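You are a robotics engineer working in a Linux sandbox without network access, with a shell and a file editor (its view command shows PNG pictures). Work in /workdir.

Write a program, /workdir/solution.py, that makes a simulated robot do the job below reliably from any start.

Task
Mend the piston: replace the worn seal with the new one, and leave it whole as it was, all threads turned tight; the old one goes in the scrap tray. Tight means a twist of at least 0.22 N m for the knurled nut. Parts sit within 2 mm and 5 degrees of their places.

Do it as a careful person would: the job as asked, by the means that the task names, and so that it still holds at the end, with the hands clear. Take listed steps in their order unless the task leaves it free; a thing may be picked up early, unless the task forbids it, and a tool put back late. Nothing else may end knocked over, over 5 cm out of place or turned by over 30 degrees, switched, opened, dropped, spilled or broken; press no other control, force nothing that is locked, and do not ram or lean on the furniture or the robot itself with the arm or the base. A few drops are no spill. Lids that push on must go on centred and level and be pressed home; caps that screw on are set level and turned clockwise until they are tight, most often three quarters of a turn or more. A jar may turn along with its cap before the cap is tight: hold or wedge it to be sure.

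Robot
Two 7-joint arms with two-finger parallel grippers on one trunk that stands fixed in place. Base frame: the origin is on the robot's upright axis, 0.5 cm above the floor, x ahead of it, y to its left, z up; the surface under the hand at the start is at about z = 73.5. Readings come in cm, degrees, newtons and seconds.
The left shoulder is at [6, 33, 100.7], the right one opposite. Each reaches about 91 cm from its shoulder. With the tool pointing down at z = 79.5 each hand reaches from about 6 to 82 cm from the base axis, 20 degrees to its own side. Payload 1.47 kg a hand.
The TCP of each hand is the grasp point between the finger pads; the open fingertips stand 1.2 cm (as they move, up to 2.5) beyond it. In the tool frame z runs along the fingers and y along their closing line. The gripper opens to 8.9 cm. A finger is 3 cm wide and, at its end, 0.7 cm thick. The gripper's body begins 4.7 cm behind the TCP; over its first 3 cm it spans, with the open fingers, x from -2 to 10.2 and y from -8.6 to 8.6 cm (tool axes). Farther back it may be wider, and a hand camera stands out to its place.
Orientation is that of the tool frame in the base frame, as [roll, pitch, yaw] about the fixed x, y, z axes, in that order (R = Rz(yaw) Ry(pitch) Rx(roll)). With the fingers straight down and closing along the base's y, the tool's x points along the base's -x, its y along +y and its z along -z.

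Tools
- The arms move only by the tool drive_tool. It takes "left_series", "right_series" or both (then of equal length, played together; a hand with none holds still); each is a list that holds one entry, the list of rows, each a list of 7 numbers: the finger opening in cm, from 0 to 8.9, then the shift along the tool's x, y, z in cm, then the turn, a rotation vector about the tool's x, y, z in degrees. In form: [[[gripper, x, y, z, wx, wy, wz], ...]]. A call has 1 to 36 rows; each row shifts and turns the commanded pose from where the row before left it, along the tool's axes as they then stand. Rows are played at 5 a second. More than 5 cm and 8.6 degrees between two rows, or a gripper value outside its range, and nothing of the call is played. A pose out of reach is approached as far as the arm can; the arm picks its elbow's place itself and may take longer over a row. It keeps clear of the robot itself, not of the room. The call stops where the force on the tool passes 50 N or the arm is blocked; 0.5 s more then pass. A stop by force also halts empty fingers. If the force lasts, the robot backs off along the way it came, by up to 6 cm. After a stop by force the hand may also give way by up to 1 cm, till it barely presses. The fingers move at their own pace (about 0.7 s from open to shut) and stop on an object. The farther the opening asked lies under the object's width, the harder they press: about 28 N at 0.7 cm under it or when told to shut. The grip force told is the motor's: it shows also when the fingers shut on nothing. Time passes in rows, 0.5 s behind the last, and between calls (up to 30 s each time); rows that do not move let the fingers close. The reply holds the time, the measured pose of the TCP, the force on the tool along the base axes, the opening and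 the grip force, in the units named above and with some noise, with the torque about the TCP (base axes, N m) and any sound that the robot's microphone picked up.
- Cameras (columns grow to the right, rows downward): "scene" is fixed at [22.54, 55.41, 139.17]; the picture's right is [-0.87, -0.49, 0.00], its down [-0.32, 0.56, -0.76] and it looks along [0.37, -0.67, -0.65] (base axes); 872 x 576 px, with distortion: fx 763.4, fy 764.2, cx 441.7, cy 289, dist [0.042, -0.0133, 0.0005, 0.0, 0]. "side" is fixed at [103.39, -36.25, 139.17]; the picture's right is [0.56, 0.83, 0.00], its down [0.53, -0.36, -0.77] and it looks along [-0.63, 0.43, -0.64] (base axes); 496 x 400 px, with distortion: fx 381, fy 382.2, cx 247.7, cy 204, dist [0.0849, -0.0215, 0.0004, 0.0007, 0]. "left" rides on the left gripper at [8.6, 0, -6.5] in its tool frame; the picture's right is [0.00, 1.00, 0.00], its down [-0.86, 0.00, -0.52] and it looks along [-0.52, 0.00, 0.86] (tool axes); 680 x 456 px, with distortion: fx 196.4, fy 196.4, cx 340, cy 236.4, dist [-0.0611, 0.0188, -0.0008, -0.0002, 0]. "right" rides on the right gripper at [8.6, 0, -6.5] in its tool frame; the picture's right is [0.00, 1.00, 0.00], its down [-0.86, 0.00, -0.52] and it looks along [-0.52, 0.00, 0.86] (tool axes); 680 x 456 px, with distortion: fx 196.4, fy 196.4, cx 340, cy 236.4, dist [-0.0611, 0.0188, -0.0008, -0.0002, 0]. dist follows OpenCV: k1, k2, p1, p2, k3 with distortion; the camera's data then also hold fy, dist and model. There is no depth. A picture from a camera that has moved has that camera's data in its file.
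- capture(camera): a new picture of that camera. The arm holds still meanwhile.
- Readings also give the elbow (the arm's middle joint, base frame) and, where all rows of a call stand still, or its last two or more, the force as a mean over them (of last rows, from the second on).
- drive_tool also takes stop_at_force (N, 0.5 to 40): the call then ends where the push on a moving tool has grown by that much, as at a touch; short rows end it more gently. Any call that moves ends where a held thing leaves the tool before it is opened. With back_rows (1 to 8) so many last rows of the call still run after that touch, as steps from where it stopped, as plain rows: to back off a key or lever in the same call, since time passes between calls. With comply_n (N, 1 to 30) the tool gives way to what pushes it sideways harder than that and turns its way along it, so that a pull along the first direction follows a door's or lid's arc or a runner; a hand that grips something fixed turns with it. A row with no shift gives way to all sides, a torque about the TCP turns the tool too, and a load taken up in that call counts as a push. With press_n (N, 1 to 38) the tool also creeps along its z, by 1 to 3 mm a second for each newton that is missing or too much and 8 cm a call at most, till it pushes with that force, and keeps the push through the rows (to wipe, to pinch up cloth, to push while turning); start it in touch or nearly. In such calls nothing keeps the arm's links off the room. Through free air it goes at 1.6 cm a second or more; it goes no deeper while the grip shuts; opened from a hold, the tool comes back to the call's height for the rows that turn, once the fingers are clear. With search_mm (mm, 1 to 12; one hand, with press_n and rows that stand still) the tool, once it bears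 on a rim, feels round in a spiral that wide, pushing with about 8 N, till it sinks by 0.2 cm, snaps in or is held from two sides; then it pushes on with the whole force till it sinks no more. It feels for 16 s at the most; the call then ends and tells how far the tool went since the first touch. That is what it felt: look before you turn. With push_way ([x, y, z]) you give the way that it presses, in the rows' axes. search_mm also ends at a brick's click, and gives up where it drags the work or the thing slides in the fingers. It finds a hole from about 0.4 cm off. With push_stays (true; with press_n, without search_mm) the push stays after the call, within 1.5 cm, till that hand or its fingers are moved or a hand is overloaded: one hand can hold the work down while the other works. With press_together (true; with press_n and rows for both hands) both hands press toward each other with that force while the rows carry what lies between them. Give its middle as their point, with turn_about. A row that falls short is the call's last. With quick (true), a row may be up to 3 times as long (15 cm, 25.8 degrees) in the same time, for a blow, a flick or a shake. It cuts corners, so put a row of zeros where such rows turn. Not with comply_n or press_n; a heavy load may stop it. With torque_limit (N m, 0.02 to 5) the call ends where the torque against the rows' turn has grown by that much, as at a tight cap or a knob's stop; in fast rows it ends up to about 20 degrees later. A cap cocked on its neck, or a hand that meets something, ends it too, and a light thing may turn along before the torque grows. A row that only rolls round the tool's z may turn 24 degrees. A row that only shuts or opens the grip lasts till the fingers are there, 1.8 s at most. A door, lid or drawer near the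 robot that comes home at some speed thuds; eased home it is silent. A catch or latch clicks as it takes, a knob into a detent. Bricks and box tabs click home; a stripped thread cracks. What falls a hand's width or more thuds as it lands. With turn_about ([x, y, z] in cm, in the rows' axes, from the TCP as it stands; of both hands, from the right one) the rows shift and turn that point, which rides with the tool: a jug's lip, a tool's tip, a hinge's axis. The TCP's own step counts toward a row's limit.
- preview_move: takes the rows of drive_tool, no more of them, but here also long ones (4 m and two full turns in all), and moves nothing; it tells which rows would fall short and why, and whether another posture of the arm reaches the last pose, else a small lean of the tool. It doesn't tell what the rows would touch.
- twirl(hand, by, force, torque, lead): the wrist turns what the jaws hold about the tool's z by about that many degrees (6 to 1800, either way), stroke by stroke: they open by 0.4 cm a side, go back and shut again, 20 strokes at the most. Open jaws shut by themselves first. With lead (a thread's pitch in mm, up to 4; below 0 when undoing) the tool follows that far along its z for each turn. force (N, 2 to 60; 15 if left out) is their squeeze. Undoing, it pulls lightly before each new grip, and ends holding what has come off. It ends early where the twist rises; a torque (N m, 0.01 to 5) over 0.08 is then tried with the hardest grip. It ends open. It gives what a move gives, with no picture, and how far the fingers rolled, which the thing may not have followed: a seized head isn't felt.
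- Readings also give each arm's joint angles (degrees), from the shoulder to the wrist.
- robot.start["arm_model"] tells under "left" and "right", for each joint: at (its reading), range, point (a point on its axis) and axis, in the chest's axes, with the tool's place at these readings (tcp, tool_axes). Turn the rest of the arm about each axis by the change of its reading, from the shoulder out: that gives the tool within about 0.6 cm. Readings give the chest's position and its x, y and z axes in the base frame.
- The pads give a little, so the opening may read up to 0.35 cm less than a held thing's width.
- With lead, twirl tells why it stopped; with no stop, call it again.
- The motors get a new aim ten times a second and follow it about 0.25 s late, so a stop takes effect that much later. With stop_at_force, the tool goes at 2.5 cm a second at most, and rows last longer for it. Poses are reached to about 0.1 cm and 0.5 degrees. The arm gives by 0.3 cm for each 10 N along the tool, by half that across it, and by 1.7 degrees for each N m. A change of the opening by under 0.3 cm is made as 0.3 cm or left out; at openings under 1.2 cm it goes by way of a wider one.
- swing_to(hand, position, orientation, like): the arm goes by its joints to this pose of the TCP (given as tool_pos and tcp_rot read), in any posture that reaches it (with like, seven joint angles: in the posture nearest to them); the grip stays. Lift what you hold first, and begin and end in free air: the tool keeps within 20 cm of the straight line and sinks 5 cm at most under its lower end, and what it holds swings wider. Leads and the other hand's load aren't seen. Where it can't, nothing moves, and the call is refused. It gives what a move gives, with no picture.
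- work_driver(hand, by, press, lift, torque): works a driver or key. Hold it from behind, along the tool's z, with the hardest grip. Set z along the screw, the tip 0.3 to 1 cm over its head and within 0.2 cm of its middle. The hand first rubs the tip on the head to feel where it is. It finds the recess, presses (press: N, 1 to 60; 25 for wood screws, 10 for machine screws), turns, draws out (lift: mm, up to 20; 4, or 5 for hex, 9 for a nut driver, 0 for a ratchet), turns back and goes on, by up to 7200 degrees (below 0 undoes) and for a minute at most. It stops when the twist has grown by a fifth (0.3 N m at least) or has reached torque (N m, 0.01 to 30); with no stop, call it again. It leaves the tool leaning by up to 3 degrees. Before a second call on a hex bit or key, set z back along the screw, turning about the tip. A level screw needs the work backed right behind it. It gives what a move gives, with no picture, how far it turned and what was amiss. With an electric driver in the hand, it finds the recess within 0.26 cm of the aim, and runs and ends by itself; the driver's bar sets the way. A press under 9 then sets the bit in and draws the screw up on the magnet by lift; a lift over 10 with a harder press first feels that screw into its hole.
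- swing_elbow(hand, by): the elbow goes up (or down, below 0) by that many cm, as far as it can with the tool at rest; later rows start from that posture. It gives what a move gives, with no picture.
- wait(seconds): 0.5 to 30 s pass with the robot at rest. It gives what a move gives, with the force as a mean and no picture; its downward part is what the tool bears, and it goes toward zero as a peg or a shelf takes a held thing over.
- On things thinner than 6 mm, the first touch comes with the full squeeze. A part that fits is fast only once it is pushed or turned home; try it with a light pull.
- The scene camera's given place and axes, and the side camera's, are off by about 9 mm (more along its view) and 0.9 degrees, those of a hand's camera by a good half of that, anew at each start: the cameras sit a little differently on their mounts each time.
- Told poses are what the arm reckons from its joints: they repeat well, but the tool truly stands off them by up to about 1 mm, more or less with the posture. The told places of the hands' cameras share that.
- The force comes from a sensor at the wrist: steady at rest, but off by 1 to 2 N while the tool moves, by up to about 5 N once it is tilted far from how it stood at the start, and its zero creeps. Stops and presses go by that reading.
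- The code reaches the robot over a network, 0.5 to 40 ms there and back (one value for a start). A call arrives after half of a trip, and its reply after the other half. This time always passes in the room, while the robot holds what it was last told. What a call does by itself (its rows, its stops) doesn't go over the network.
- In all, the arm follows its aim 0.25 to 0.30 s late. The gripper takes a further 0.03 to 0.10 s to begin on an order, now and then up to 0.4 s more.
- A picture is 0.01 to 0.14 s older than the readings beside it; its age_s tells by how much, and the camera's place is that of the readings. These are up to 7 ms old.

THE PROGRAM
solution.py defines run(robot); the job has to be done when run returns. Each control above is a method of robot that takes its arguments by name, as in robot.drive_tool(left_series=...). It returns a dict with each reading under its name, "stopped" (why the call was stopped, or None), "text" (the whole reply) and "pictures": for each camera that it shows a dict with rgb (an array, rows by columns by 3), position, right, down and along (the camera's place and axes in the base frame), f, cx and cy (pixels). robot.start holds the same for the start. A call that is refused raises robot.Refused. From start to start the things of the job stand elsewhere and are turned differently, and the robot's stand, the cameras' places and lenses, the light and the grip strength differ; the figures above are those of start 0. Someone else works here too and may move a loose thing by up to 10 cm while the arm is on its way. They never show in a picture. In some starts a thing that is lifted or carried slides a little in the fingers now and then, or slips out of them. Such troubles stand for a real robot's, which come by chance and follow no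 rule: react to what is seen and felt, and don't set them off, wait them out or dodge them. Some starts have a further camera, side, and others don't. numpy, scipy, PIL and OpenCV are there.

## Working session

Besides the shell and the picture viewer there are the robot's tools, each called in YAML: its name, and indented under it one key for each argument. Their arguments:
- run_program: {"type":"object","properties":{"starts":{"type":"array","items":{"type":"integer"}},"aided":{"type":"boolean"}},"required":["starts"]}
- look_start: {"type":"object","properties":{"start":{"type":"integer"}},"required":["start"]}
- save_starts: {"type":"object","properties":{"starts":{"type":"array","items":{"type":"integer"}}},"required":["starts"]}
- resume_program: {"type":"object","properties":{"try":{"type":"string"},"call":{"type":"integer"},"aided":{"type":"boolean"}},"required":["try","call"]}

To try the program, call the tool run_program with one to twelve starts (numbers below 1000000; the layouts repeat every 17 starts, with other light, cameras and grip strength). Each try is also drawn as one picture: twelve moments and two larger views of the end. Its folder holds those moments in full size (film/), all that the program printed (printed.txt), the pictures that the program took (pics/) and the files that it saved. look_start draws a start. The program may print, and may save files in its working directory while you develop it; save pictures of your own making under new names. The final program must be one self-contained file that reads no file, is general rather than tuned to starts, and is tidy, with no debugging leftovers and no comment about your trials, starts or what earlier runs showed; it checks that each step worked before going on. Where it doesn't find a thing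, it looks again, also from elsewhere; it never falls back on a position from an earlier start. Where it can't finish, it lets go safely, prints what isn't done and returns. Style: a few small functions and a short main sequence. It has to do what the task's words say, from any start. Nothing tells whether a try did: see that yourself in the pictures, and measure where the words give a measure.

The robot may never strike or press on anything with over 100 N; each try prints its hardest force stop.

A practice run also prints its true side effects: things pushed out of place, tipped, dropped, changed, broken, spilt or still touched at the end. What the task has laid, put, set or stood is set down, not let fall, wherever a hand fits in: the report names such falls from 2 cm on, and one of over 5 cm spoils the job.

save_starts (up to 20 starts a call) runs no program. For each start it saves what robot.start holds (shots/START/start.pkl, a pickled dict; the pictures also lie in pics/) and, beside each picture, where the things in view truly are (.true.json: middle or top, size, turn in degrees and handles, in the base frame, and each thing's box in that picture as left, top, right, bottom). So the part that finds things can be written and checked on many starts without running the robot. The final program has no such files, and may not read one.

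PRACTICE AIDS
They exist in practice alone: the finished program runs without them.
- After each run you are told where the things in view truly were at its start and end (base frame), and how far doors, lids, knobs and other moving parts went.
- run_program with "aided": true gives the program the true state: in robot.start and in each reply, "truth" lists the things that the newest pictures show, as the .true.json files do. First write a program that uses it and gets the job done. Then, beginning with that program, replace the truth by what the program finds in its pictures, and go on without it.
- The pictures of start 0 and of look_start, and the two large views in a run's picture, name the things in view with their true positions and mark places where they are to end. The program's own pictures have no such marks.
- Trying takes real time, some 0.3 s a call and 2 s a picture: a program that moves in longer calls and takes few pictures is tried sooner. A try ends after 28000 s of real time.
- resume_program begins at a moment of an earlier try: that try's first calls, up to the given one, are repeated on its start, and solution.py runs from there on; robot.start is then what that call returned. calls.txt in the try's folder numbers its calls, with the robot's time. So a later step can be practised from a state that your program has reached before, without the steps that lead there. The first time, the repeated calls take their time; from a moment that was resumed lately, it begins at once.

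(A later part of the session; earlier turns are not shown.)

```bash
cd /workdir && cat dev/motion.py
```

```text
# ---------------------------------------------------------------- moving and feeling

def fingertips(opening):
    """How far the fingertips stand beyond the TCP; they swing forward as the jaws close."""
    return np.sqrt(5.5 ** 2 - (opening / 2 - 0.9) ** 2) - 3.0


class Arm:
    """One arm, pointing down. Its yaw is the way that its camera looks."""

    def __init__(self, robot, side):
        self.robot, self.side, self.sign = robot, side, 1 if side == "left" else -1
        self.shoulder = np.add(robot.start["chest position"],
                               robot.start["arm_model"][side]["point"][0])
        self.camera, self.calibrated = Camera(), False
        self.jaws = 8.8
        self.held = self.hold = None  # the part, and the middle of its underside in tool axes
        self.read(robot.start)

    def read(self, reply):
        keys = "tool_pos", "tcp_rot", "force", "wrist_torque", "width", "joint angles"
        self.pos, angles, self.force, self.torque, self.width, joints = (
            np.array(reply[f"{self.side}_{key}"]) for key in keys)
        self.rot = Rotation.from_euler("xyz", angles, degrees=True)
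        self.yaw, self.wrist, self.stopped = angles[2] - 180, joints[6], reply["stopped"] or ""
        if self.lost():
            raise Trouble(f"the {self.held.name} is not in the fingers")

    def lost(self):
        return self.held is not None and self.width < self.held.width - 1.4

    def drive(self, rows, **options):
        series = [[[float(value) for value in (self.jaws, *row)] for row in rows]]
        self.read(self.robot.drive_tool(**{f"{self.side}_series": series}, **options))

    def twirl(self, **options):
        """Turn the nut till the robot gives a reason to stop; returns that reason."""
        for _ in range(4):
            self.read(self.robot.twirl(hand=self.side, **options))
            if self.stopped:
                break
        return self.stopped

    def look(self):
        return View(self.robot.capture(camera=self.side)["pictures"][self.side], self.camera)

    def set_jaws(self, opening, held=None):
        self.jaws, self.held = opening, held
        self.drive(np.zeros((3, 6)))

    def distance(self, place):
        return apart(place, self.shoulder)

    def bearing(self, place):
        return np.degrees(np.arctan2(*(place[:2] - self.shoulder[:2])[::-1]))

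    def yaws(self, place):
        """The yaws that the wrist allows at this place, the handiest first."""
        twists = np.arange(35, 311, 5) if self.distance(place) < REACH + 1 else np.array([180])
        handiest = max(35, -self.sign * self.bearing(place))
        return self.bearing(place) + self.sign * twists[np.argsort(abs(twists - handiest))]

    def attitude(self, place, yaw):
        """The tool's orientation: upright, but leaning outward where the arm is too short."""
        lean = np.arcsin(np.clip((self.distance(place) - REACH) / HAND_LENGTH, 0, 0.5))
        upright = Rotation.from_euler("xyz", [180, 0, 180 + yaw], degrees=True)
        return Rotation.from_rotvec(lean * heading(self.bearing(place) - 90)) * upright

    def turn_to(self, target, yaw):
        """The turn to this yaw at the target, the way round that stays in the wrist's range."""
        turn = (yaw - self.yaw + 180) % 360 - 180
        wrist = self.wrist + self.sign * (turn - self.bearing(target) + self.bearing(self.pos))
        return turn - 360 * self.sign * np.sign(wrist) * (abs(wrist) > 180)

    def glide(self, target, yaw=None, step=4.0, **options):
        """One straight move; given a yaw, the tool also turns into its attitude for that."""
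        if max(self.distance(self.pos), self.distance(target)) > REACH:
            step = min(step, 1.0)
        turn = 0 if yaw is None else self.turn_to(target, yaw)
        count = int(max(np.linalg.norm(target - self.pos) / step, abs(turn) / 7.5)) + 1
        shift, turn = (target - self.pos) / count, turn / count
        rows, rot = [], self.rot
        for i in range(1, min(count, 34) + 1):
            then = rot if yaw is None else self.attitude(self.pos + i * shift, self.yaw + i * turn)
            rows.append([*rot.inv().apply(shift), *(rot.inv() * then).as_rotvec(degrees=True)])
            rot = then
        self.drive(rows + [np.zeros(6)] * 2, **options)

    def move(self, target, yaw=None, within=0.25, **options):
        """Move through free air and make sure that the hand got there."""
        for _ in range(4):
            self.glide(target, yaw, **options)
            turned = yaw is None or abs((yaw - self.yaw + 180) % 360 - 180) < 3
            if self.stopped or (turned and np.linalg.norm(target - self.pos) < within):
                break
        if np.linalg.norm(target - self.pos) > within + 0.3:
            raise Trouble(f"the {self.side} hand does not get to {target.round(1)}")

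    def nudge(self, rise, free):
        """A small step up or down that yields sideways; returns the push (a pull is below 0)."""
        shift = at_height(0.025 * (self.force - free), rise)
        self.drive([[*self.rot.inv().apply(shift) / 2, 0, 0, 0]] * 2)
        return self.force[2] - free[2]

    def descend(self, target, step=0.5):
        """Go down to the target, or till the tool bears on something; tells whether it does."""
        free = self.force
        for _ in range(8):
            self.glide(target, step=step, stop_at_force=3)
            if self.stopped and self.nudge(-0.2, free) > 1.8:
                return True
            if self.pos[2] < target[2] + 0.15:
                return False
        return True

    def push(self, force, lowest, free):
        """Push down step by step till this force or this height is reached."""
        for _ in range(30):
            if self.pos[2] < lowest or self.nudge(-0.25, free) > force:
                return

    def pull(self, force, clear):
        """Pull up step by step, with up to this force, to this height; tells whether what is
        held came free."""
        free = self.force
        for _ in range(30):
            pull = -self.nudge(0.25, free)
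            if pull > force or (pull < 2 and self.pos[2] > clear):
                break
        return pull < 2

    def wiggle(self, radius):
        """Circle under a light push, so that the held part finds what it goes over."""
        radii = np.r_[np.linspace(0, 1, 9), np.ones(12), np.linspace(0.8, 0, 4)] * radius
        path = np.diff(heading(45 * np.arange(25)) * radii[:, None], axis=0)
        self.drive(np.c_[path, np.zeros((24, 3))], press_n=3)

    def grip(self, part, place, aim, short=0.4):
        """Lower the open jaws at the aim, or to this much short of it, and shut them on the part
        whose underside is at the place."""
        along = self.rot.apply(UP)
        target = aim - along * fingertips(part.width) + UP * (0.2 + 1.4 * apart(along, UP))
        if self.descend(target) and self.pos[2] > target[2] + short:
            raise Trouble(f"the fingers do not get round the {part.name}")
        self.hold = self.rot.inv().apply(place - self.pos) * [1, 0, 1]
        self.set_jaws(part.width - 1.7, held=part)
        if self.width > part.width + 0.5:
            self.set_jaws(part.width + 2.2)
            raise Trouble(f"the jaws met something wider than the {part.name}")

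    def tcp_for(self, place):
        """Where the TCP must be for the held part's underside to be at this place."""
        return place - self.rot.apply(self.hold)


class Bench:
    """The two arms, of which one works at a time, and where the things are."""

    def __init__(self, robot):
        self.arms = [Arm(robot, "left"), Arm(robot, "right")]
        self.table, self.table_felt, self.table_tint = TABLE_GUESS, False, None
        self.piston = self.scrap = None
        self.places = {}
        self.on_piston = {NUT, PLATE, RING, WORN}  # what is, or may be, on the piston
        self.attempt, self.troubles = 0, (Trouble, robot.Refused)

    def above(self, place, height):
        return at_height(place, self.table + height)

    def yaws(self, place):
        """The working arm's yaws at this place; later attempts put other ones first."""
        return np.roll(self.arm.yaws(place), -12 * (self.attempt // 2))

    def rise(self):
        arm = self.arm
        if arm.pos[2] < self.table + TRAVEL - 0.7:
            arm.move(self.above(arm.pos, TRAVEL), within=0.6, step=0.5, stop_at_force=15)

    def cross(self, target, yaw, within):
        """Rise and go over to the target; after a trouble, an empty hand feels its way there."""
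        self.rise()
        care = {"stop_at_force": 10} if self.attempt and not self.arm.held else {}
        self.arm.move(target, yaw, within, **care)

    def travel(self, place, yaw):
        """Go above the place; the tool leans out only on the arm's own side."""
        arm = self.arm
        if arm.distance(place) > (LEAN_REACH if place[1] * arm.sign > -2 else REACH):
            raise Trouble(f"{place[:2].round(1)} is out of the {arm.side} arm's reach")
        self.cross(self.above(place, TRAVEL), yaw, within=0.25)

    def park(self):
        """Take the working arm out of the way, into an easy posture."""
        arm = self.arm
        self.rise()
        back = arm.pos - 5 * heading(arm.bearing(arm.pos))
        arm.move(at_height(back, max(back[2], self.table + 23)), within=2)
        arm.read(arm.robot.swing_to(
            hand=arm.side, position=[36, 33 * arm.sign, float(self.table + 32)],
            orientation=[180, 0, 180 + 40 * arm.sign], like=[0, -15, 0, 110, 0, 85, -140]))

    def choose_arm(self, place, goal):
        """Go on with the arm that reaches the place and, if it can be, the goal too."""
        def strain(arm):
            stretch = max(arm.distance(place), arm.distance(goal), 66)
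            return max(arm.distance(place), REACH), stretch - (arm is self.arm) / 10

        best = min(self.arms, key=strain)
        if best is not self.arm:
            self.park()
            self.arm = best
        if not best.calibrated:
            self.calibrate()

    def peek(self, place, height=TRAVEL, yaw=None):
        """A view from above the place, or from as near to it as the upright hand gets."""
        arm = self.arm
        excess = max(0, arm.distance(place) - REACH + 0.3 + 0.45 * (height - TRAVEL))
        stand = self.above(place, height) - excess * heading(arm.bearing(place))
        self.cross(stand, arm.yaws(stand)[0] if yaw is None else yaw, within=1)
        return arm.look()

    def search(self, name, spot, near=None):
        """Look for a thing where it was, then from other places."""
        lookouts = [(np.array([x, y * self.arm.sign]), OVERVIEW, 34)
                    for x, y in ((58, 8), (50, -12), (54, 28), (38, 0), (70, 0))]
        for place, height, radius in ([] if near is None else [(near, TRAVEL, 12)]) + lookouts:
            sight = spot(self.peek(place, height), self.above(place, 0), radius)
            if sight:
                return sight
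        raise Trouble(f"the {name} is nowhere to be seen")

    def locate(self, part, near=None):
        spot = partial(spot_part, part, self.piston)
        self.places[part] = self.search(part.name, spot, near).pose

    def visit(self, name, spot, near):
        """Find a thing and end above it, having seen it from there."""
        for _ in range(4):
            sight = self.search(name, spot, near)
            if apart(sight.pose, near) < 2 and self.arm.pos[2] < self.table + TRAVEL + 2:
                return sight
            near = sight.pose
        raise Trouble(f"the {name} is not seen from close by")

    def visit_piston(self):
        sight = self.visit("piston", spot_piston, self.piston)
        self.piston = sight.pose
        return sight.trace.view

    def visit_scrap_tray(self):
        self.scrap = self.visit("scrap tray", spot_scrap_tray, self.scrap).pose

    def calibrate(self):
        """Learn the hand camera's mounting error from four views of the piston's label."""
        arm, camera = self.arm, self.arm.camera
        pose = self.piston = self.search("piston", spot_piston, self.piston).pose
        label = pose[:3] + LABEL_OFFSET * heading(pose[3])
        sights = []
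        for beyond, aside, height, twist in ((6.6, 0, TRAVEL, 140), (-0.4, -7, OVERVIEW, 70),
                                             (-0.4, 7, TRAVEL, 35), (7.6, 0, TRAVEL, 30)):
            yaw = arm.bearing(label) + arm.sign * (twist + 3 * self.attempt)
            place = label + beyond * heading(yaw) + aside * heading(yaw + 90 * arm.sign)
            sights.append(spot_piston(self.peek(place, height, yaw), self.above(pose, 0), 3))
        camera.traces = [sight.trace for sight in sights if sight]
        needed = 0.95 - 0.02 * self.attempt
        if not all(sights) or fit_mount(camera, pose, self.table + BASE_TOP) < needed:
            camera.mount = np.zeros(6)
            raise Trouble("the views of the piston do not agree")
        self.learn_colours(self.visit_piston())
        arm.calibrated = True

    def learn_colours(self, view):
        """Take the camera's white from the label, and the table's tint from round the base."""
        points, normals = label_outline(self.piston, view)
        view.camera.white *= np.median(view.colours((points - 0.4 * normals)[None])[0], axis=0)
        points, tints = view.plan(self.above(self.piston, 0), 12, 0.25)
        self.table_tint = np.median(tints[abs(apart(points, self.piston) - 10) < 0.7], axis=0)

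    def feel_top(self, part, force=0):
        """Touch the piston's top and push with up to this force; gives the part's height
        over its seat, which is well below 0 if the part is not there."""
        arm = self.arm
        arm.jaws = 1.6 if part is NUT else 3.5
        self.visit_piston()
        self.travel(self.piston, self.yaws(self.piston)[0])
        home = self.above(self.piston, part.seat + part.height + fingertips(arm.jaws))
        free = arm.force
        if arm.descend(home - UP * (0.8 if self.table_felt else 3), step=0.3) and force:
            arm.push(force, home[2] + 0.15, free)
        return arm.pos[2] - home[2]

    def beside_piston(self, place):
        """The place, shifted out a little where the hand would else brush the piston."""
        distance = apart(place, self.piston)
        away = (place - at_height(self.piston, place[2])) / distance
        return place + away * np.clip(2 * STACK_RADIUS - distance, 0, 1.2)

    def hover(self, place, view=None):
        """Go above a place, turned so that the hand will clear the piston and, given a view,
        so that the fingers will come down on bare table."""
        yaws = self.yaws(place)
        ahead, aside = (heading(yaws + turn) @ (self.piston[:3] - place) for turn in (0, 90))
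        gaps = np.max([ahead - 2, -ahead - 11, abs(aside) - 9], axis=0) - STACK_RADIUS
        scores = np.minimum(gaps, 2)
        if view:
            sides = np.r_[65:116:5, -115:-64:5]
            fingers = heading(yaws[:, None] + sides) * (self.arm.jaws / 2 + 0.8)
            bare = is_bare(view.tints(self.above(place, 0) + fingers), self.table_tint)
            scores += 4 * bare.mean(1).clip(0.6, 0.95)
        self.travel(place, yaws[scores.argmax()])

    def pick_up(self, part):
        """Find a lying part and grip it; tells whether it is held level and by its middle."""
        arm, spot = self.arm, partial(spot_part, part, self.piston)
        arm.jaws = part.width + 2.2
        far = self.visit(part.name, spot, self.places[part])
        place = self.places[part] = far.pose
        self.hover(self.beside_piston(place), far.trace.view)
        if arm.descend(self.above(arm.pos, 7.5)):
            raise Trouble(f"something is in the way above the {part.name}")
        near = spot(arm.look(), self.above(place, 0), 1.5)
        confirmed = near and apart(near.pose, place) < 1.2
        if confirmed:
            errors = partial(misfit, partial(part_outline, part), [far.trace, near.trace])
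            place = solve(errors, near.pose)
        elif self.attempt < 2:
            raise Trouble(f"the {part.name} is not where it was seen")
        arm.grip(part, place, self.beside_piston(place), short=0.4 if self.attempt < 4 else 1.5)
        level = place[2] < self.table + TRAY_FLOOR + 0.35 and arm.distance(place) < REACH
        return confirmed and level and abs(arm.hold[0]) < 0.3

    def free_spot(self):
        """A bare place on the table near the piston, if possible one that both arms reach."""
        for back, height in ((12, TRAVEL + 5), (8, OVERVIEW)):
            view = self.peek(self.piston[:3] - [back, 0, 0], height)
            points, tints = view.plan(self.above(self.piston, 0), 32, 0.25)
            bare = np.pad(is_bare(tints, self.table_tint)[1:-1, 1:-1], 1)
            room = 0.25 * cv2.distanceTransform(bare.astype("u1"), cv2.DIST_L2, 5)
            for part in self.places.keys() - self.on_piston - {self.arm.held}:
                room = np.minimum(room, apart(points, self.places[part]) - part.width / 2)
            distance, x = apart(points, self.piston), points[..., 0]
            usable = (room > 5.3) & (distance > 13.5) & (self.arm.distance(points) < 67) & (x > 25)
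            cost = distance / 2 + (7 - room).clip(0) + (x - self.piston[0] + 5).clip(0)
            cost += sum((arm.distance(points) - 65).clip(0) for arm in self.arms)
            if usable.any():
                return points[usable][cost[usable].argmin()]
        raise Trouble("there is no bare place on the table")


# ---------------------------------------------------------------- the job

def survey(bench, part):
    """Find the things, and feel the table's true height by this topmost part of the piston."""
    for arm in bench.arms:
        bench.arm = arm
        bench.park()
    bench.piston = bench.search("piston", spot_piston).pose
    bench.choose_arm(bench.piston, bench.piston)
    lift = bench.feel_top(part)
    if abs(lift) > 2.5:
        raise Trouble("the top of the piston was not felt")
    bench.table, bench.table_felt = bench.table + lift, True
    fit_mount(bench.arm.camera, bench.piston, bench.table + BASE_TOP)
    bench.scrap = bench.search("scrap tray", spot_scrap_tray).pose
    bench.locate(SEAL)


def work_loose(arm, seated):
    """Free the held part from the piston; tells whether that worked."""
    if arm.held is NUT:
        already_off = not seated and arm.pull(4, arm.pos[2] + 0.6)
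        return already_off or "off its thread" in arm.twirl(by=-1800, force=40, lead=-PITCH_MM)
    return arm.held in (PLATE, RING) or arm.pull(PULL_LIMIT, arm.pos[2] + arm.held.height)


def take_off(bench, part):
    """Grip the part on the piston and work it loose, if it is felt there; tells whether it
    is held squarely. A part that sits high may be tilted, and is gripped deeper."""
    arm = bench.arm
    lift = bench.feel_top(part)
    arm.move(arm.pos + UP, within=0.6)
    place = bench.above(bench.piston, part.seat + max(lift - 1.6, 0))
    bench.places.setdefault(part, place)
    if lift < -0.5:
        return False
    arm.set_jaws(part.width + 2.2)
    arm.grip(part, place, place)
    if not work_loose(arm, seated=lift < HOME):
        arm.set_jaws(part.width + 1.4)
        raise Trouble(f"the {part.name} does not come off")
    return lift < HOME


def take(bench, part, goal):
    """Lift the part from the piston or from wherever it lies, by an arm that suits the goal;
    tells whether it is held squarely."""
    square = False
    if part in bench.on_piston:
        bench.choose_arm(bench.piston, goal)
        square = take_off(bench, part)
    if not bench.arm.held:
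        bench.choose_arm(bench.places[part], goal)
        square = bench.pick_up(part)
    bench.on_piston.discard(part)
    bench.rise()
    return square


def set_down(bench, place):
    """Lower the held part till it rests at the place, and let go."""
    arm, part = bench.arm, bench.arm.held
    bench.hover(place)
    rest = arm.tcp_for(place)
    if arm.descend(rest + 1.8 * UP) or not arm.descend(rest - UP, step=0.25):
        raise Trouble(f"the {part.name} does not come to rest where it should")
    bench.places[part] = place
    arm.set_jaws(part.width + 1.0)
    bench.rise()


def put_aside(bench, part):
    bench.choose_arm(bench.piston, bench.piston)
    spot = bench.free_spot()
    take(bench, part, spot)
    set_down(bench, spot)


def lies_in_scrap_tray(bench, part):
    bench.visit_scrap_tray()
    bench.locate(part, bench.scrap)
    return apart(bench.places[part], bench.scrap) < 5


def scrap(bench, part):
    """Lay the part in the scrap tray, by way of the table and the other hand if it is far."""
    if bench.attempt > 2 and part not in bench.on_piston and lies_in_scrap_tray(bench, part):
        return
    take(bench, part, bench.scrap)
    if bench.arm.distance(bench.scrap) > REACH:
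        set_down(bench, bench.free_spot())
        take(bench, part, bench.scrap)
    bench.visit_scrap_tray()
    set_down(bench, bench.scrap)
    if not lies_in_scrap_tray(bench, part):
        raise Trouble(f"the {part.name} is not in the scrap tray")


def slip_on(bench, part):
    """Lower the held part over the hub or the stud as far as it goes."""
    arm = bench.arm
    bench.visit_piston()
    rim = arm.tcp_for(bench.above(bench.piston, STUD_TOP if part in (NUT, PLATE) else HUB_TOP))
    home = arm.tcp_for(bench.above(bench.piston, part.seat))
    bench.travel(home, arm.yaws(home)[0])
    free = arm.force
    if not (arm.descend(rim + UP) or arm.descend(home - 0.6 * UP, step=0.25)):
        raise Trouble(f"the {part.name} does not meet the piston")
    first_touch = arm.pos[2]
    if first_touch > home[2] + HOME:
        arm.wiggle(min(0.25 + 0.04 * bench.attempt, 0.5))
        arm.push(23 if part is SEAL else 2, home[2] - 0.4, free)
    if part in (RING, PLATE) and arm.pos[2] > max(rim[2] - 0.2, first_touch - 0.5):
        raise Trouble(f"the {part.name} does not go on")


def tighten(arm):
    """Run the held nut down its thread and twist it firmly; tells whether it took the twist."""
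    arm.twirl(by=1800, force=30, lead=PITCH_MM, torque=TWIST_NEEDED + 0.04)
    arm.set_jaws(NUT.width + 1.8)
    arm.drive([[0, 0, 0, 0, 0, -15]] * 3)
    arm.set_jaws(0, held=NUT)
    twists = [0]
    while len(twists) < 13 and twists[-1] < TWIST_AIM:
        arm.drive([[0, 0, 0, 0, 0, 1.25]] * 2)
        twists.append(arm.torque[2])
    print(f"The nut took a twist of {max(twists):.2f} N m.")
    return max(twists) > TWIST_NEEDED


def refit(bench, part):
    """Put the part on the piston, and make sure that it is home."""
    if not take(bench, part, bench.piston) or bench.arm.distance(bench.piston) > REACH:
        set_down(bench, bench.free_spot())
        take(bench, part, bench.piston)
    slip_on(bench, part)
    bench.on_piston.add(part)
    tight = part is not NUT or tighten(bench.arm)
    bench.arm.set_jaws(part.width + 1.4)
    bench.rise()
    if abs(bench.feel_top(part, force={SEAL: 36, NUT: 0}.get(part, 8))) > HOME or not tight:
        raise Trouble(f"the {part.name} is not home")


def empty_hand(bench):
    """Set down what is still held, or else note where it was lost; then draw back."""
    arm, part = bench.arm, bench.arm.held
    if arm.lost():
        if apart(arm.pos, bench.piston) < 12:
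            bench.on_piston.add(part)
        bench.places[part] = arm.pos
        arm.set_jaws(part.width + 1.4)
    elif part:
        bench.on_piston.discard(part)
        set_down(bench, bench.free_spot())
    bench.rise()


def insist(bench, step, part):
    """Do a step, afresh after any trouble; tells whether it worked."""
    for attempt in range(9):
        bench.attempt = attempt
        try:
            empty_hand(bench)
            step(bench, part)
            return True
        except bench.troubles as trouble:
            print(f"Trouble: {trouble}.")
    return False


def withdraw(bench):
    """Let go of anything still held, once it rests on something, and take the hand away."""
    arm = bench.arm
    with suppress(*bench.troubles):
        empty_hand(bench)
    with suppress(*bench.troubles):
        if arm.held:
            arm.held = None
            arm.descend(bench.above(arm.pos, 2))
            arm.set_jaws(7)
        bench.park()


def run(robot):
    bench = Bench(robot)
    steps = [(survey, NUT), (put_aside, NUT), (put_aside, PLATE), (put_aside, RING), (scrap, WORN),
             (refit, SEAL), (refit, RING), (refit, PLATE), (refit, NUT)]
    while steps and insist(bench, *steps[0]):
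        steps.pop(0)
    withdraw(bench)
    left = ", ".join(f"{step.__name__.replace('_', ' ')} the {part.name}" for step, part in steps)
    print(f"Not done: {left}." if steps else "The piston is mended.")
```

```bash
cd /workdir && cat dev/vision.py; cat dev/dbg.py; cat dev/show.sh
```

```text
"""Replace the worn seal of the filler piston. Units: cm, degrees, N and N m.

The nut, the end plate and the guide ring are put aside, the worn seal goes to the scrap tray,
and the piston is built up again with the new seal. Places come from the hand cameras and
heights from touch; each step is checked, and done afresh if it did not work.
"""
from collections import namedtuple
from contextlib import suppress
from functools import partial

import cv2
import numpy as np
from scipy.ndimage import gaussian_filter1d
from scipy.optimize import least_squares
from scipy.spatial.transform import Rotation

# seat: height of the underside above the table when the part is on the piston.
# tint: log(R/G), log(B/G) and log(G)/2 of the top face, relative to white.
# plain: the side wall looks like the top face, so that it belongs to the outline.
Part = namedtuple("Part", "name width bore height seat tint plain")
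NUT = Part("knurled nut", 3.2, 0.0, 1.8, 11.2, (0.0, 0.0, -0.83), True)
PLATE = Part("end plate", 4.8, 1.15, 1.0, 10.2, (0.0, 0.0, -0.23), False)
RING = Part("guide ring", 5.1, 2.9, 1.2, 9.0, (0.0, 0.0, 0.0), False)
WORN = Part("worn seal", 5.2, 2.9, 1.2, 7.8, (0.23, -0.3, -0.48), False)
SEAL = Part("new seal", 5.2, 2.9, 1.2, 7.8, (-0.62, 0.62, -0.4), True)

# The piston stands on a blue square base with a white label; the scrap tray is red.
BASE_HALF, BASE_TOP, BASE_TINT = 6.5, 2.0, (-0.23, 0.36, -0.46)
LABEL_HALF, LABEL_OFFSET = np.array([1.3, 5.5]), 4.6
HUB_TOP, STUD_TOP, STACK_RADIUS, PITCH_MM = 9.9, 11.9, 2.6, 1.5
SCRAP_RADIUS, SCRAP_HEIGHT, SCRAP_REDNESS, TRAY_FLOOR = 7.5, 3.0, 0.45, 0.4

TWIST_NEEDED, TWIST_AIM = 0.28, 0.35  # at the wrist, with a margin over the 0.22 asked for
PULL_LIMIT = 21.5                     # just under the weight of the piston and its base
HOME = 0.25                           # a part is home if it is felt this near its seat
TABLE_GUESS = 73.8                    # serves until the table's height has been felt
TRAVEL, OVERVIEW = 16.5, 29.0         # heights of the TCP above the table
REACH, LEAN_REACH = 69.8, 78.0        # from the shoulder, with the tool upright and leaning
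HAND_LENGTH = 23.0                    # from the wrist to the TCP, less a margin
UP = np.array([0.0, 0.0, 1.0])

Sight = namedtuple("Sight", "pose trace agreement")
Trace = namedtuple("Trace", "view pixels normals")


class Trouble(Exception):
    """A step did not work."""


def apart(a, b):
    """Level distance."""
    return np.linalg.norm(a[..., :2] - b[..., :2], axis=-1)


def at_height(place, z):
    return np.array([place[0], place[1], z])


def heading(degrees):
    """Level unit vector(s) at this angle from the base's x."""
    angle = np.radians(degrees)
    return np.stack([np.cos(angle), np.sin(angle), 0 * angle], axis=-1)


# ---------------------------------------------------------------- seeing

class Camera:
    """What is learnt about a hand camera: its mounting error and its white."""

    def __init__(self):
        self.mount = np.zeros(6)
        self.white = np.full(3, 180.0)
        self.traces = []


class View:
    """One picture of a hand camera."""

    def __init__(self, picture, camera):
        self.picture, self.camera = picture, camera
        self.axes = np.array([picture[k] for k in ("right", "down", "along")])
        rows = len(picture["rgb"]) * 2 // 3  # the last third shows the gripper
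        self.rgb = cv2.GaussianBlur(picture["rgb"][:rows].astype("f4"), (0, 0), 0.7)

    def project(self, points):
        p, mount = self.picture, self.camera.mount
        turn = Rotation.from_rotvec(mount[3:], degrees=True).as_matrix()
        local = ((points - p["position"]) @ self.axes.T - mount[:3]) @ turn
        x, y = (local[..., i] / np.maximum(local[..., 2], 1) for i in (0, 1))
        k1, k2, p1, p2, k3 = p["dist"]
        r = x * x + y * y
        gain = 1 + r * (k1 + r * (k2 + r * k3))
        u = p["cx"] + p["f"] * (x * gain + 2 * p1 * x * y + p2 * (r + 2 * x * x))
        v = p["cy"] + p["fy"] * (y * gain + p1 * (r + 2 * y * y) + 2 * p2 * x * y)
        return np.stack([u, v], axis=-1).clip(-999, 1999)

    def colours(self, points):
        """Colours at a 2-D array of points, relative to white; black outside the picture."""
        rgb = cv2.remap(self.rgb, self.project(points).astype("f4"), None, cv2.INTER_CUBIC)
        return np.maximum(rgb, 4) / self.camera.white

    def tints(self, points):
        r, g, b = np.log(self.colours(points)).transpose(2, 0, 1)
        return np.dstack([r - g, b - g, g / 2])

    def plan(self, centre, radius, step):
        """A level grid of points round the centre, and the tint seen at each."""
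        points = centre + np.mgrid[-radius:radius:step, -radius:radius:step, :1].T[0]
        return points, self.tints(points)


def likeness(tints, tint, spread=0.3):
    return np.exp(-((tints - tint) ** 2).sum(-1) / (2 * spread ** 2))


def is_bare(tints, table_tint):
    """Where nothing but the table is seen, in light or in shade."""
    return (abs(cv2.GaussianBlur(tints, (0, 0), 1) - table_tint) < (0.13, 0.16, 0.4)).all(-1)


def mean_under(image, kernel):
    """The image's mean under the kernel, for every place of the kernel."""
    return cv2.filter2D(image, -1, kernel / abs(kernel).sum(), borderType=cv2.BORDER_CONSTANT)


def offsets(radius, step):
    """A kernel's grid, as complex numbers x + iy."""
    line = np.arange(-int(radius / step), int(radius / step) + 1) * step
    return line + 1j * line[:, None]


def peak(points, scores):
    return scores.max(), points.reshape(-1, 3)[scores.argmax()]


def match_piston(view, centre, radius):
    """Best score and rough pose (middle of the base's top, bearing of the label)."""
    points, tints = view.plan(centre, radius + 9, 0.25)
    blue = likeness(tints, BASE_TINT)
    white = likeness(tints, 0) - blue
    found = []
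    for bearing in range(0, 360, 5):
        grid = offsets(11, 0.25) * np.exp(-1j * np.radians(bearing))
        square = np.maximum(abs(grid.real), abs(grid.imag))
        label = (abs(grid.real - LABEL_OFFSET) < LABEL_HALF[0]) & (abs(grid.imag) < LABEL_HALF[1])
        base = mean_under(blue, (square < BASE_HALF) & (abs(grid) > 3) & ~label)
        around = mean_under(blue, abs(square - BASE_HALF - 1) < 0.6)
        score, place = peak(points, (base - around).clip(0) * mean_under(white, label))
        found.append((score, np.append(place, bearing)))
    return max(found, key=lambda match: match[0])


def match_part(view, part, centre, radius, piston):
    """Best score and rough place (middle of the underside) of a part that lies off the piston,
    at the centre's height."""
    lift = UP * part.height * (0.5 if part is NUT else 1)
    points, tints = view.plan(centre + lift, radius + 3, 0.125)
    dy, dx = np.gradient(tints, axis=(0, 1))
    edges = ((dx + 1j * dy) ** 2).sum(-1)  # squared, so that an edge's sign does not count
    edges /= abs(edges) + 0.02 ** 2
    grid = offsets(3, 0.125)
    rims = [(abs(abs(grid) - size / 2) < 0.2) * np.exp(2j * np.angle(grid))
            for size in (part.width, part.bore) if size]
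    roundness = np.min([mean_under(edges.real, rim.real) + mean_under(edges.imag, rim.imag)
                        for rim in rims], axis=0)
    face = (abs(grid) > part.bore / 2 + 0.2) & (abs(grid) < part.width / 2 - 0.2)
    scores = roundness * mean_under(likeness(tints, part.tint, 0.2), face)
    return peak(points - lift, scores * (apart(points, piston) > STACK_RADIUS))


def label_outline(pose, view):
    """Points on the label's edge and their outward normals."""
    long, short = np.linspace(-0.9, 0.9, 16), np.linspace(-0.7, 0.7, 8)
    rim = np.r_[np.c_[np.ones(16), long], np.c_[short, np.ones(8)]]
    rim = np.r_[rim, -rim]
    axes = heading(pose[3] + np.array([0, 90]))
    return pose[:3] + (rim * LABEL_HALF + [LABEL_OFFSET, 0]) @ axes, np.trunc(rim) @ axes


def part_outline(part, place, view):
    """Points on the part's edges, as this view shows them, and their outward normals."""
    normals = heading(np.arange(0, 360, 7.5))
    top = place + UP * part.height
    points = top + normals * part.width / 2
    if part.plain:
        points[((view.picture["position"] - points) * normals).sum(1) > 0, 2] = place[2]
    if part.bore:
        inner = normals[::int(part.width / part.bore)]
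        return np.r_[points, top + inner * part.bore / 2], np.r_[normals, -inner]
    return points, normals


def snap(view, outline, pose, slack):
    """For each point of the outline, the pixel and the normal of the strongest edge near it.
    The label's edges go from light to dark; a part's may go either way."""
    points, normals = outline(pose, view)
    steps = np.arange(-slack - 0.1, slack + 0.11, 0.02)
    rays = points[:, None] + steps[:, None] * normals[:, None]
    slopes = gaussian_filter1d(view.colours(rays), 3, axis=1, order=1)
    strength = -slopes.sum(2) if outline is label_outline else np.linalg.norm(slopes, axis=2)
    edge = rays[np.arange(len(rays)), strength[:, 5:-5].argmax(1) + 5]
    pixels = view.project(edge)
    along = view.project(edge + 0.01 * np.cross(UP, normals)) - pixels
    along /= np.linalg.norm(along, axis=1, keepdims=True) + 1e-9
    return Trace(view, pixels, along[:, ::-1] * [1, -1])


def misfit(outline, traces, pose):
    """Pixels from the outline to the traced edges, less the even spread that blur gives."""
    gaps = np.concatenate([((view.project(outline(pose, view)[0]) - pixels) * normals).sum(1)
                           for view, pixels, normals in traces])
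    return gaps - gaps.clip(-0.8, 0.8).mean() * 0.8


def solve(errors, start):
    return least_squares(errors, start, loss="cauchy", f_scale=0.4, max_nfev=30).x


def follow(view, outline, pose, slack):
    """Refine a rough pose on one view; the agreement is the share of edge points that fit."""
    height = pose[2]
    for slack in (slack, 0.6 * slack, 0.3, 0.25):
        trace = snap(view, outline, pose, slack)
        pose = solve(lambda p: np.append(misfit(outline, [trace], p), (p[2] - height) / 2), pose)
    return Sight(pose, trace, np.mean(abs(misfit(outline, [trace], pose)) < 0.7))


def fit_mount(camera, pose, height):
    """Set the mounting error so that the camera's traces of the label, at this height, agree."""
    def errors(values):
        camera.mount = values[3:]
        gaps = misfit(label_outline, camera.traces, np.insert(values[:3], 2, height))
        return np.append(gaps, 0.2 * camera.mount)

    rough = least_squares(errors, np.append(pose[[0, 1, 3]], camera.mount), loss="soft_l1").x
    return np.mean(abs(errors(solve(errors, rough))) < 0.7)


def spot_piston(view, centre, radius):
    """The piston as seen near a point of the table, or None."""
    score, pose = match_piston(view, centre + UP * BASE_TOP, radius)
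    if score < 0.15:
        return None
    sight = follow(view, label_outline, pose, 1.3)
    return sight if sight.agreement > 0.7 and abs(sight.pose[2] - pose[2]) < 4 else None


def spot_part(part, piston, view, centre, radius):
    """The part as seen lying near a point of the table, on a tray or on the base, or None.
    Any dark round patch looks rather like the nut, so that needs a better score."""
    score, place = max((match_part(view, part, centre + UP * floor, radius, piston)
                        for floor in (0.2, 1.1, BASE_TOP)), key=lambda match: match[0])
    if score < (0.6 if part is not NUT else 0.65 if radius < 15 else 0.85):
        return None
    sight = follow(view, partial(part_outline, part), place, (part.width - part.bore) / 4)
    return sight if sight.agreement > 0.3 and abs(sight.pose[2] - place[2]) < 4 else None


def spot_scrap_tray(view, centre, radius):
    """The middle of the scrap tray's floor as seen near a point of the table, or None."""
    lift = UP * SCRAP_HEIGHT * 0.8
    points, tints = view.plan(centre + lift, radius + SCRAP_RADIUS, 0.25)
    disc = abs(offsets(SCRAP_RADIUS, 0.25)) < SCRAP_RADIUS
    red = (tints[..., 0] > SCRAP_REDNESS).astype(float)
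    score, place = peak(points - lift + UP * TRAY_FLOOR, mean_under(red, disc))
    return Sight(place, None, score) if score > 0.5 else None


# ---- development wrapper ----
import pickle, sys, builtins, traceback
np.set_printoptions(precision=2, suppress=True, linewidth=200)
_f = open('trace.txt', 'w'); _LOG = []; _T = {}; _B = []
def _log(*a): builtins.print(*a, file=_f, flush=True)
def print(*a): _log('!!', *a); builtins.print(*a)
def _where():
    return '/'.join(f.name for f in traceback.extract_stack() if f.filename == _where.__code__.co_filename and f.name[0] not in '_<' and f.name not in ('run', 'insist', 'drive', 'glide'))
class _Spy:
    def __init__(s, r): s._r = r; s.start = r.start; s.Refused = r.Refused; s.n = 0; s.last = r.start; s._truth(r.start)
    def _truth(s, r):
        t = r.get('truth', [])
        if isinstance(t, dict): t = t['things']
        d = {o['name']: (o['centre'], o['yaw'], o['tilt']) for o in t if 'centre' in o}
        ch = {k: v for k, v in d.items() if _T.get(k) != v}; _T.update(d)
        if ch: _log('     ', ch)
    def __getattr__(s, name):
        def _call(**k):
            if '_hook' in globals(): _hook(s, name, k, _where())
            r = getattr(s._r, name)(**k); s.n += 1
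            if name == 'capture':
                h = k['camera']; p = dict(r['pictures'][h]); p['rgb'] = cv2.imencode('.png', p['rgb'])[1]; s._truth(r)
                _LOG.append(dict(n=s.n, tag=_where(), h=h, pic=p, truth=dict(_T), cam=(_B[0].arm.camera.mount.copy(), _B[0].arm.camera.white.copy()), table=_B[0].table,
                                 read={q: v for q, v in s.last.items() if q not in ('pictures', 'truth', 'text')}))
                return r
            h = k.get('hand') or ('left' if 'left_series' in k else 'right'); s.last = r
            extra = [x[:150] for x in r['text'].split('\n') if not x.startswith(('left_', 'right_', 'chest', 't:', 'truth', 'stopped')) and 'joints allow' not in x]
            st = (r['stopped'] or '').replace("the force on the tool changed by as much as was asked; the commanded pose now lies on the row's line, as far along as the tool got", 'touch').replace('stopped in ', '')
            _log(s.n, r['t'], _where(), h[0], r[h + '_tool_pos'], r[h + '_tcp_rot'], 'F', r[h + '_force'], 'Tz', r[h + '_wrist_torque'][2], 'w', r[h + '_width'], 'gf', r[h + '_grip_force'], 'j7', r[h + '_joint angles'][6], st, *extra)
            return r
        return _call
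def _wrap(name, show):
    f = globals()[name]
    def _g(*a, **k):
        r = f(*a, **k); _log('   >', name, show(a, r)); return r
    globals()[name] = _g
_sight = lambda a, r: (a[0].name if isinstance(a[0], Part) else '', r and (r.pose, round(float(r.agreement), 2)))
for _n in ('spot_piston', 'spot_part', 'spot_scrap_tray'): _wrap(_n, _sight)
_wrap('fit_mount', lambda a, r: (a[0].mount, r))
_TN = lambda p: 'seal' if p is SEAL else p.name
_gr = Arm.grip
def _grip(s, part, place, aim, **k):
    _gr(s, part, place, aim, **k); _log('   > grip', (part.name, 'hold', s.hold, 'err', place + UP * part.height / 2 - _T[_TN(part)][0] if _TN(part) in _T else None))
Arm.grip = _grip
_wrap('match_part', lambda a, r: (a[1].name, round(float(r[0]), 2)))
_wrap('match_piston', lambda a, r: round(float(r[0]), 2))
_ft = Bench.feel_top
def _feel(s, part, *a, **k):
    r = _ft(s, part, *a, **k); _log('   > feel_top', part.name, round(r, 2), 'axis err', s.piston[:2] - _T['filler piston'][0][:2] if _T else None); return r
Bench.feel_top = _feel
_bi = Bench.__init__
def _init(s, r): _B.append(s); _bi(s, r)
Bench.__init__ = _init
_run = run
def run(robot):
    try: _run(_Spy(robot))
    finally: pickle.dump(_LOG, open('log.pkl', 'wb'))
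#!/bin/bash
# show.sh run pattern n
awk -v p="$2" '$0~p{f=1} f' /workdir/runs/$1/trace.txt | grep -v 'match_p\|spot_piston\|peek/\|rise/' | head -${3:-40} | sed 's#put_aside/take/##; s#refit/take/##; s#scrap/take/##; s/ j7 [-0-9.]*//; s/; the commanded pose.*//' | cut -c1-${4:-170}
```

```bash
cd /workdir && grep -n '!!' runs/022_start103/trace.txt; dev/show.sh 022_start103 'scrap/take/take_off' 90 190
```

```text
180:!! Trouble: the worn seal does not come off.
243:!! Trouble: the new seal is not in the fingers.
403:!! The nut took a twist of 0.38 N m.
417:!! The piston is mended.
105 305.2 take_off/feel_top/travel/cross/move l [42.99, 1.55, 90.76] [-179.9, -0.1, 179.6] F [-0.2, 0.3, 0.0] Tz 0.0 w 3.46 gf 0.2 
106 309.8 take_off/feel_top/descend l [42.96, 1.5, 85.57] [-179.9, -0.1, 179.6] F [-0.4, 0.6, 0.5] Tz 0.01 w 3.46 gf 0.2 row 20 (left hand): touch
107 310.8 take_off/feel_top/descend/nudge l [42.96, 1.49, 85.57] [-180.0, -0.1, 179.6] F [-1.3, 1.5, 3.8] Tz 0.02 w 3.53 gf 0.7 
   > feel_top worn seal -0.12 axis err [-0.06  0.13]
108 311.9 take_off/move l [42.95, 1.49, 86.37] [-180.0, -0.2, 179.6] F [-0.2, 0.6, 0.1] Tz 0.0 w 3.46 gf 0.0 
109 313.5 take_off/set_jaws l [42.95, 1.49, 86.36] [-180.0, -0.2, 179.6] F [-0.2, 0.7, 0.0] Tz 0.0 w 7.38 gf 0.1 
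110 315.3 take_off/grip/descend l [42.99, 1.66, 84.5] [-180.0, -0.2, 179.6] F [-0.1, 0.5, 0.0] Tz 0.0 w 7.38 gf 0.1 
111 316.9 take_off/grip/set_jaws l [42.98, 1.5, 84.59] [-179.9, -0.1, 179.5] F [0.7, -1.8, 2.2] Tz -0.04 w 5.14 gf 27.8 
   > grip ('worn seal', 'hold', array([ 0.04, -0.  ,  2.44]), 'err', array([-0.06,  0.13,  0.06]))
112 317.9 take_off/work_loose/pull/nudge l [42.97, 1.5, 84.59] [-179.9, -0.1, 179.5] F [2.7, -3.5, -2.2] Tz -0.05 w 5.14 gf 27.5 
113 318.8 take_off/work_loose/pull/nudge l [42.95, 1.51, 84.59] [-179.9, -0.1, 179.5] F [2.8, -3.2, -6.4] Tz -0.03 w 5.14 gf 28.0 
114 319.8 take_off/work_loose/pull/nudge l [42.94, 1.54, 84.6] [-180.0, -0.3, 179.5] F [4.0, -5.8, -11.6] Tz 0.0 w 5.14 gf 28.2 
115 320.8 take_off/work_loose/pull/nudge l [42.96, 1.54, 84.63] [179.7, -0.5, 179.6] F [3.3, -3.6, -13.2] Tz 0.0 w 5.14 gf 27.9 
116 321.8 take_off/work_loose/pull/nudge l [42.92, 1.59, 84.67] [179.5, -0.8, 179.5] F [1.8, -3.2, -14.6] Tz 0.01 w 5.14 gf 28.1 
117 322.8 take_off/work_loose/pull/nudge l [42.97, 1.57, 85.31] [179.6, -0.7, 179.6] F [-3.5, 1.8, -12.3] Tz -0.01 w 5.14 gf 27.7 
118 323.7 take_off/work_loose/pull/nudge l [42.97, 1.54, 85.69] [179.7, -0.4, 179.6] F [-2.9, 1.3, -13.0] Tz 0.0 w 5.14 gf 28.2 
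119 324.7 take_off/work_loose/pull/nudge l [42.95, 1.53, 86.09] [179.9, -0.3, 179.6] F [-1.4, 1.5, -11.9] Tz 0.0 w 5.14 gf 27.8 
120 326.5 take_off/work_loose/pull/nudge l [42.98, 1.59, 86.68] [-180.0, -0.1, 179.5] F [0.5, -0.8, -0.4] Tz 0.01 w 5.14 gf 28.2 
121 328.2 take_off/work_loose/pull/nudge l [42.98, 1.56, 86.98] [-180.0, -0.1, 179.6] F [-0.2, 0.5, -0.4] Tz 0.0 w 5.14 gf 27.6 
122 329.2 take_off/work_loose/pull/nudge l [42.93, 1.59, 87.28] [-180.0, -0.2, 179.6] F [0.0, 0.5, -0.4] Tz 0.0 w 5.14 gf 27.7 
123 330.2 take_off/work_loose/pull/nudge l [42.99, 1.75, 87.48] [-180.0, -0.2, 179.6] F [-0.3, 0.7, -0.5] Tz 0.0 w 5.14 gf 27.8 
124 331.2 take_off/work_loose/pull/nudge l [42.97, 1.74, 87.7] [-180.0, -0.2, 179.6] F [0.0, 0.6, -0.4] Tz 0.0 w 5.14 gf 27.8 
125 332.2 take_off/work_loose/pull/nudge l [42.92, 1.8, 87.94] [-180.0, -0.1, 179.6] F [-0.3, 0.5, -0.3] Tz 0.0 w 5.14 gf 27.9 
126 333.1 take_off/work_loose/pull/nudge l [42.89, 1.88, 88.2] [-180.0, -0.1, 179.6] F [-0.4, 0.6, -0.2] Tz 0.0 w 5.14 gf 27.2 
127 334.1 take_off/work_loose/pull/nudge l [42.87, 1.93, 88.44] [-180.0, -0.1, 179.6] F [-0.4, 0.6, -0.3] Tz 0.0 w 5.14 gf 27.8 
128 335.1 take_off/work_loose/pull/nudge l [42.81, 2.04, 88.64] [179.9, -0.2, 179.6] F [-0.3, 0.5, -0.4] Tz 0.01 w 5.14 gf 27.7 
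129 336.1 take_off/work_loose/pull/nudge l [42.82, 2.04, 88.96] [-180.0, -0.1, 179.6] F [-0.2, 0.6, -0.4] Tz 0.0 w 5.14 gf 28.1 
130 337.1 take_off/work_loose/pull/nudge l [42.78, 2.15, 89.16] [-180.0, -0.1, 179.6] F [-0.3, 0.7, -0.3] Tz 0.01 w 5.14 gf 28.0 
131 338.0 take_off/work_loose/pull/nudge l [42.76, 2.15, 89.36] [-180.0, -0.1, 179.6] F [-0.3, 0.6, -0.5] Tz 0.0 w 5.14 gf 27.8 
132 339.0 take_off/work_loose/pull/nudge l [42.81, 2.29, 89.68] [-180.0, -0.2, 179.6] F [-0.2, 0.5, -0.2] Tz 0.0 w 5.14 gf 28.3 
133 340.0 take_off/work_loose/pull/nudge l [42.76, 2.29, 89.87] [179.9, -0.2, 179.6] F [-0.2, 0.7, -0.5] Tz 0.0 w 5.14 gf 27.9 
134 341.0 take_off/work_loose/pull/nudge l [42.77, 2.31, 90.08] [-180.0, -0.2, 179.6] F [-0.1, 0.5, -0.5] Tz 0.0 w 5.14 gf 27.9 
135 341.9 take_off/work_loose/pull/nudge l [42.72, 2.4, 90.42] [-180.0, -0.1, 179.6] F [-0.3, 0.4, -0.5] Tz 0.0 w 5.14 gf 28.1 
136 342.9 take_off/work_loose/pull/nudge l [42.71, 2.42, 90.6] [-180.0, -0.1, 179.6] F [-0.4, 0.7, -0.6] Tz 0.0 w 5.14 gf 28.1 
137 343.9 take_off/work_loose/pull/nudge l [42.67, 2.52, 90.83] [-180.0, -0.1, 179.6] F [-0.1, 0.7, -0.3] Tz 0.0 w 5.14 gf 28.2 
138 344.9 take_off/work_loose/pull/nudge l [42.65, 2.54, 91.1] [179.9, -0.1, 179.6] F [-0.1, 0.7, -0.4] Tz 0.01 w 5.14 gf 27.7 
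139 345.9 take_off/work_loose/pull/nudge l [42.6, 2.62, 91.32] [179.9, -0.2, 179.6] F [-0.2, 0.6, -0.7] Tz 0.0 w 5.14 gf 27.9 
140 346.8 take_off/work_loose/pull/nudge l [42.54, 2.75, 91.53] [179.9, -0.2, 179.6] F [-0.1, 0.7, -0.5] Tz 0.0 w 5.14 gf 27.7 
141 347.8 take_off/work_loose/pull/nudge l [42.64, 2.78, 91.77] [-180.0, -0.1, 179.6] F [-0.3, 0.7, -0.6] Tz 0.0 w 5.14 gf 27.8 
142 349.4 take_off/set_jaws l [42.56, 2.72, 91.76] [-180.0, -0.1, 179.6] F [-0.2, 0.8, -0.2] Tz 0.0 w 6.54 gf 0.2 
!! Trouble: the worn seal does not come off.
      {'filler piston': ([42.9, 1.5, 80.2], -113.0, 0), 'worn seal': ([40.5, 6.8, 76.6], 158.0, 180)}
145 352.8 take_off/feel_top/travel/cross/move l [42.88, 1.55, 90.79] [179.8, 0.3, 179.6] F [-0.5, 1.0, -0.5] Tz 0.0 w 3.43 gf 0.1 
146 357.8 take_off/feel_top/descend l [42.86, 1.57, 84.95] [179.8, 0.3, 179.6] F [-0.3, 0.9, -0.2] Tz 0.01 w 3.43 gf 0.1 
   > feel_top worn seal -0.74 axis err [0.   0.05]
147 358.9 take_off/move l [42.86, 1.58, 85.95] [179.8, 0.3, 179.6] F [-0.1, 0.8, -0.2] Tz 0.0 w 3.43 gf 0.1 
   > spot_part ('worn seal', (array([40.65,  7.  , 75.59]), 0.65))
   > spot_part ('worn seal', (array([40.56,  6.82, 75.9 ]), 0.76))
153 374.7 pick_up/hover/travel/cross/move l [40.51, 6.84, 90.75] [-180.0, 0.0, 70.5] F [-0.4, 0.7, 0.0] Tz 0.01 w 7.35 gf 0.1 
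154 376.3 pick_up/hover/travel/cross/move l [40.63, 6.78, 90.77] [179.9, 0.0, 93.0] F [-0.4, 0.7, 0.0] Tz 0.0 w 7.35 gf 0.1 
155 381.0 pick_up/descend l [40.61, 6.78, 81.81] [179.9, 0.0, 93.0] F [-0.2, 0.7, -0.2] Tz 0.01 w 7.35 gf 0.0 
   > spot_part ('worn seal', (array([40.43,  6.79, 76.17]), 0.76))
157 383.5 pick_up/grip/descend l [40.39, 6.87, 78.67] [179.9, 0.0, 92.9] F [-0.4, 0.6, 0.1] Tz 0.01 w 7.35 gf 0.1 
158 384.9 pick_up/grip/set_jaws l [40.42, 6.86, 78.78] [179.9, 0.0, 92.9] F [-0.6, 0.8, 2.4] Tz -0.01 w 4.44 gf 24.9 
   > grip ('worn seal', 'hold', array([-0.04,  0.  ,  2.46]), 'err', array([-0.08,  0.03,  0.21]))
      {'worn seal': ([47.5, 20.8, 88.5], -96.0, 180)}
   > spot_scrap_tray ('', (array([46.  , 21.25, 74.66]), 0.93))
162 399.7 scrap/set_down/hover/travel/cross/move l [45.98, 21.24, 90.75] [-180.0, 0.0, -161.3] F [-0.2, 0.6, -0.2] Tz 0.01 w 4.44 gf 24.6 
163 405.5 scrap/set_down/descend l [46.02, 21.25, 79.0] [-180.0, -0.1, -161.3] F [-0.3, 0.7, -0.2] Tz 0.01 w 4.44 gf 24.4 
164 407.9 scrap/set_down/descend l [46.11, 21.18, 77.37] [-179.9, -0.1, -161.3] F [-0.6, 1.2, 0.8] Tz 0.01 w 4.44 gf 24.6 row 9 (left hand): touch
165 408.9 scrap/set_down/descend/nudge l [46.06, 21.19, 77.36] [179.9, -0.1, -161.2] F [-1.4, 0.7, 4.4] Tz 0.04 w 4.44 gf 24.7 
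166 410.9 scrap/set_down/set_jaws l [46.04, 21.19, 77.36] [-180.0, -0.1, -161.3] F [-0.1, 0.7, -0.1] Tz 0.01 w 6.23 gf 0.1 
      {'worn seal': ([46.2, 21.2, 75.2], -95.0, 180)}
   > spot_scrap_tray ('', (array([46.  , 21.25, 74.66]), 0.85))
   > spot_part ('worn seal', (array([46.18, 21.27, 74.66]), 1.0))
172 421.4 choose_arm/park/move l [41.15, 22.69, 97.24] [-180.0, 0.0, -161.2] F [0.0, 0.7, -0.1] Tz 0.0 w 6.23 gf 0.1 
173 422.8 choose_arm/park l [35.99, 33.02, 106.25] [180.0, -0.1, -140.1] F [0.0, 0.9, -0.2] Tz 0.01 w 6.23 gf 0.0 
   > spot_part ('new seal', (array([ 42.49, -24.56,  74.6 ]), 0.96))
176 426.1 pick_up/hover/travel/cross/move r [42.49, -24.5, 90.71] [-179.8, 0.1, 157.9] F [0.5, -0.8, -0.2] Tz 0.01 w 7.46 gf 0.0 
177 430.7 pick_up/descend r [42.51, -24.52, 81.7] [-179.8, 0.1, 157.9] F [0.3, -0.9, 0.3] Tz 0.01 w 7.46 gf 0.0 
   > spot_part ('new seal', (array([ 42.51, -24.58,  74.62]), 0.81))
179 433.8 pick_up/grip/descend r [42.52, -24.55, 77.15] [-179.8, 0.1, 157.9] F [0.2, -0.7, 0.1] Tz 0.0 w 7.46 gf 0.2 
180 435.4 pick_up/grip/set_jaws r [42.53, -24.51, 77.1] [-179.8, 0.1, 157.9] F [0.5, -0.9, 0.0] Tz 0.01 w 3.53 gf 0.0 
!! Trouble: the new seal is not in the fingers.
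181 436.7 empty_hand/set_jaws r [42.52, -24.51, 77.1] [-179.8, 0.1, 157.9] F [0.4, -0.6, 0.0] Tz 0.01 w 6.65 gf 0.1 
      {'seal': ([48.2, -28.7, 75.2], -94.0, 0)}
   > spot_part ('new seal', (array([ 48.51, -28.85,  74.31]), 0.94))
   > spot_part ('new seal', (array([ 48.25, -28.67,  74.66]), 1.0))
187 450.0 pick_up/hover/travel/cross/move r [48.26, -28.66, 90.78] [179.9, 0.0, 150.6] F [0.2, -0.6, 0.3] Tz 0.01 w 7.46 gf 0.0 
188 454.8 pick_up/descend r [48.3, -28.67, 81.85] [179.9, 0.0, 150.6] F [0.4, -0.5, 0.0] Tz 0.01 w 7.46 gf 0.0 
   > spot_part ('new seal', (array([ 48.27, -28.68,  74.68]), 0.86))
190 457.9 pick_up/grip/descend r [48.21, -28.63, 77.15] [179.9, 0.0, 150.6] F [0.6, -0.6, 0.1] Tz 0.01 w 7.46 gf 0.0 
191 460.3 pick_up/grip/set_jaws r [48.21, -28.64, 77.25] [179.9, 0.0, 150.5] F [-0.3, -1.0, 4.6] Tz 0.03 w 4.48 gf 23.9 
   > grip ('new seal', 'hold', array([-0.04, -0.  ,  2.43]), 'err', array([0.03, 0.04, 0.12]))
      {'seal': ([42.9, 1.6, 88.8], -67.0, 0)}
195 472.0 refit/slip_on/travel/cross/move r [42.95, 1.48, 90.75] [-179.8, -0.2, 178.2] F [0.4, -0.4, -0.1] Tz 0.0 w 4.48 gf 23.9 
196 474.4 refit/slip_on/descend r [42.85, 1.53, 87.63] [-179.8, -0.2, 178.2] F [0.7, -0.3, -0.4] Tz 0.01 w 5.11 gf 28.2 
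197 476.2 refit/slip_on/descend r [42.93, 1.57, 86.47] [-179.8, -0.2, 178.2] F [1.2, 0.2, -2.0] Tz 0.0 w 5.14 gf 28.1 row 6 (right hand): touch
198 477.1 refit/slip_on/descend/nudge r [42.94, 1.58, 86.47] [-179.8, -0.1, 178.2] F [-0.5, -1.4, 1.9] Tz 0.01 w 5.14 gf 27.7 
199 482.5 refit/slip_on/wiggle r [42.94, 1.58, 86.27] [-179.8, -0.2, 178.1] F [0.5, -2.2, 4.5] Tz 0.01 w 5.14 gf 27.8 
```

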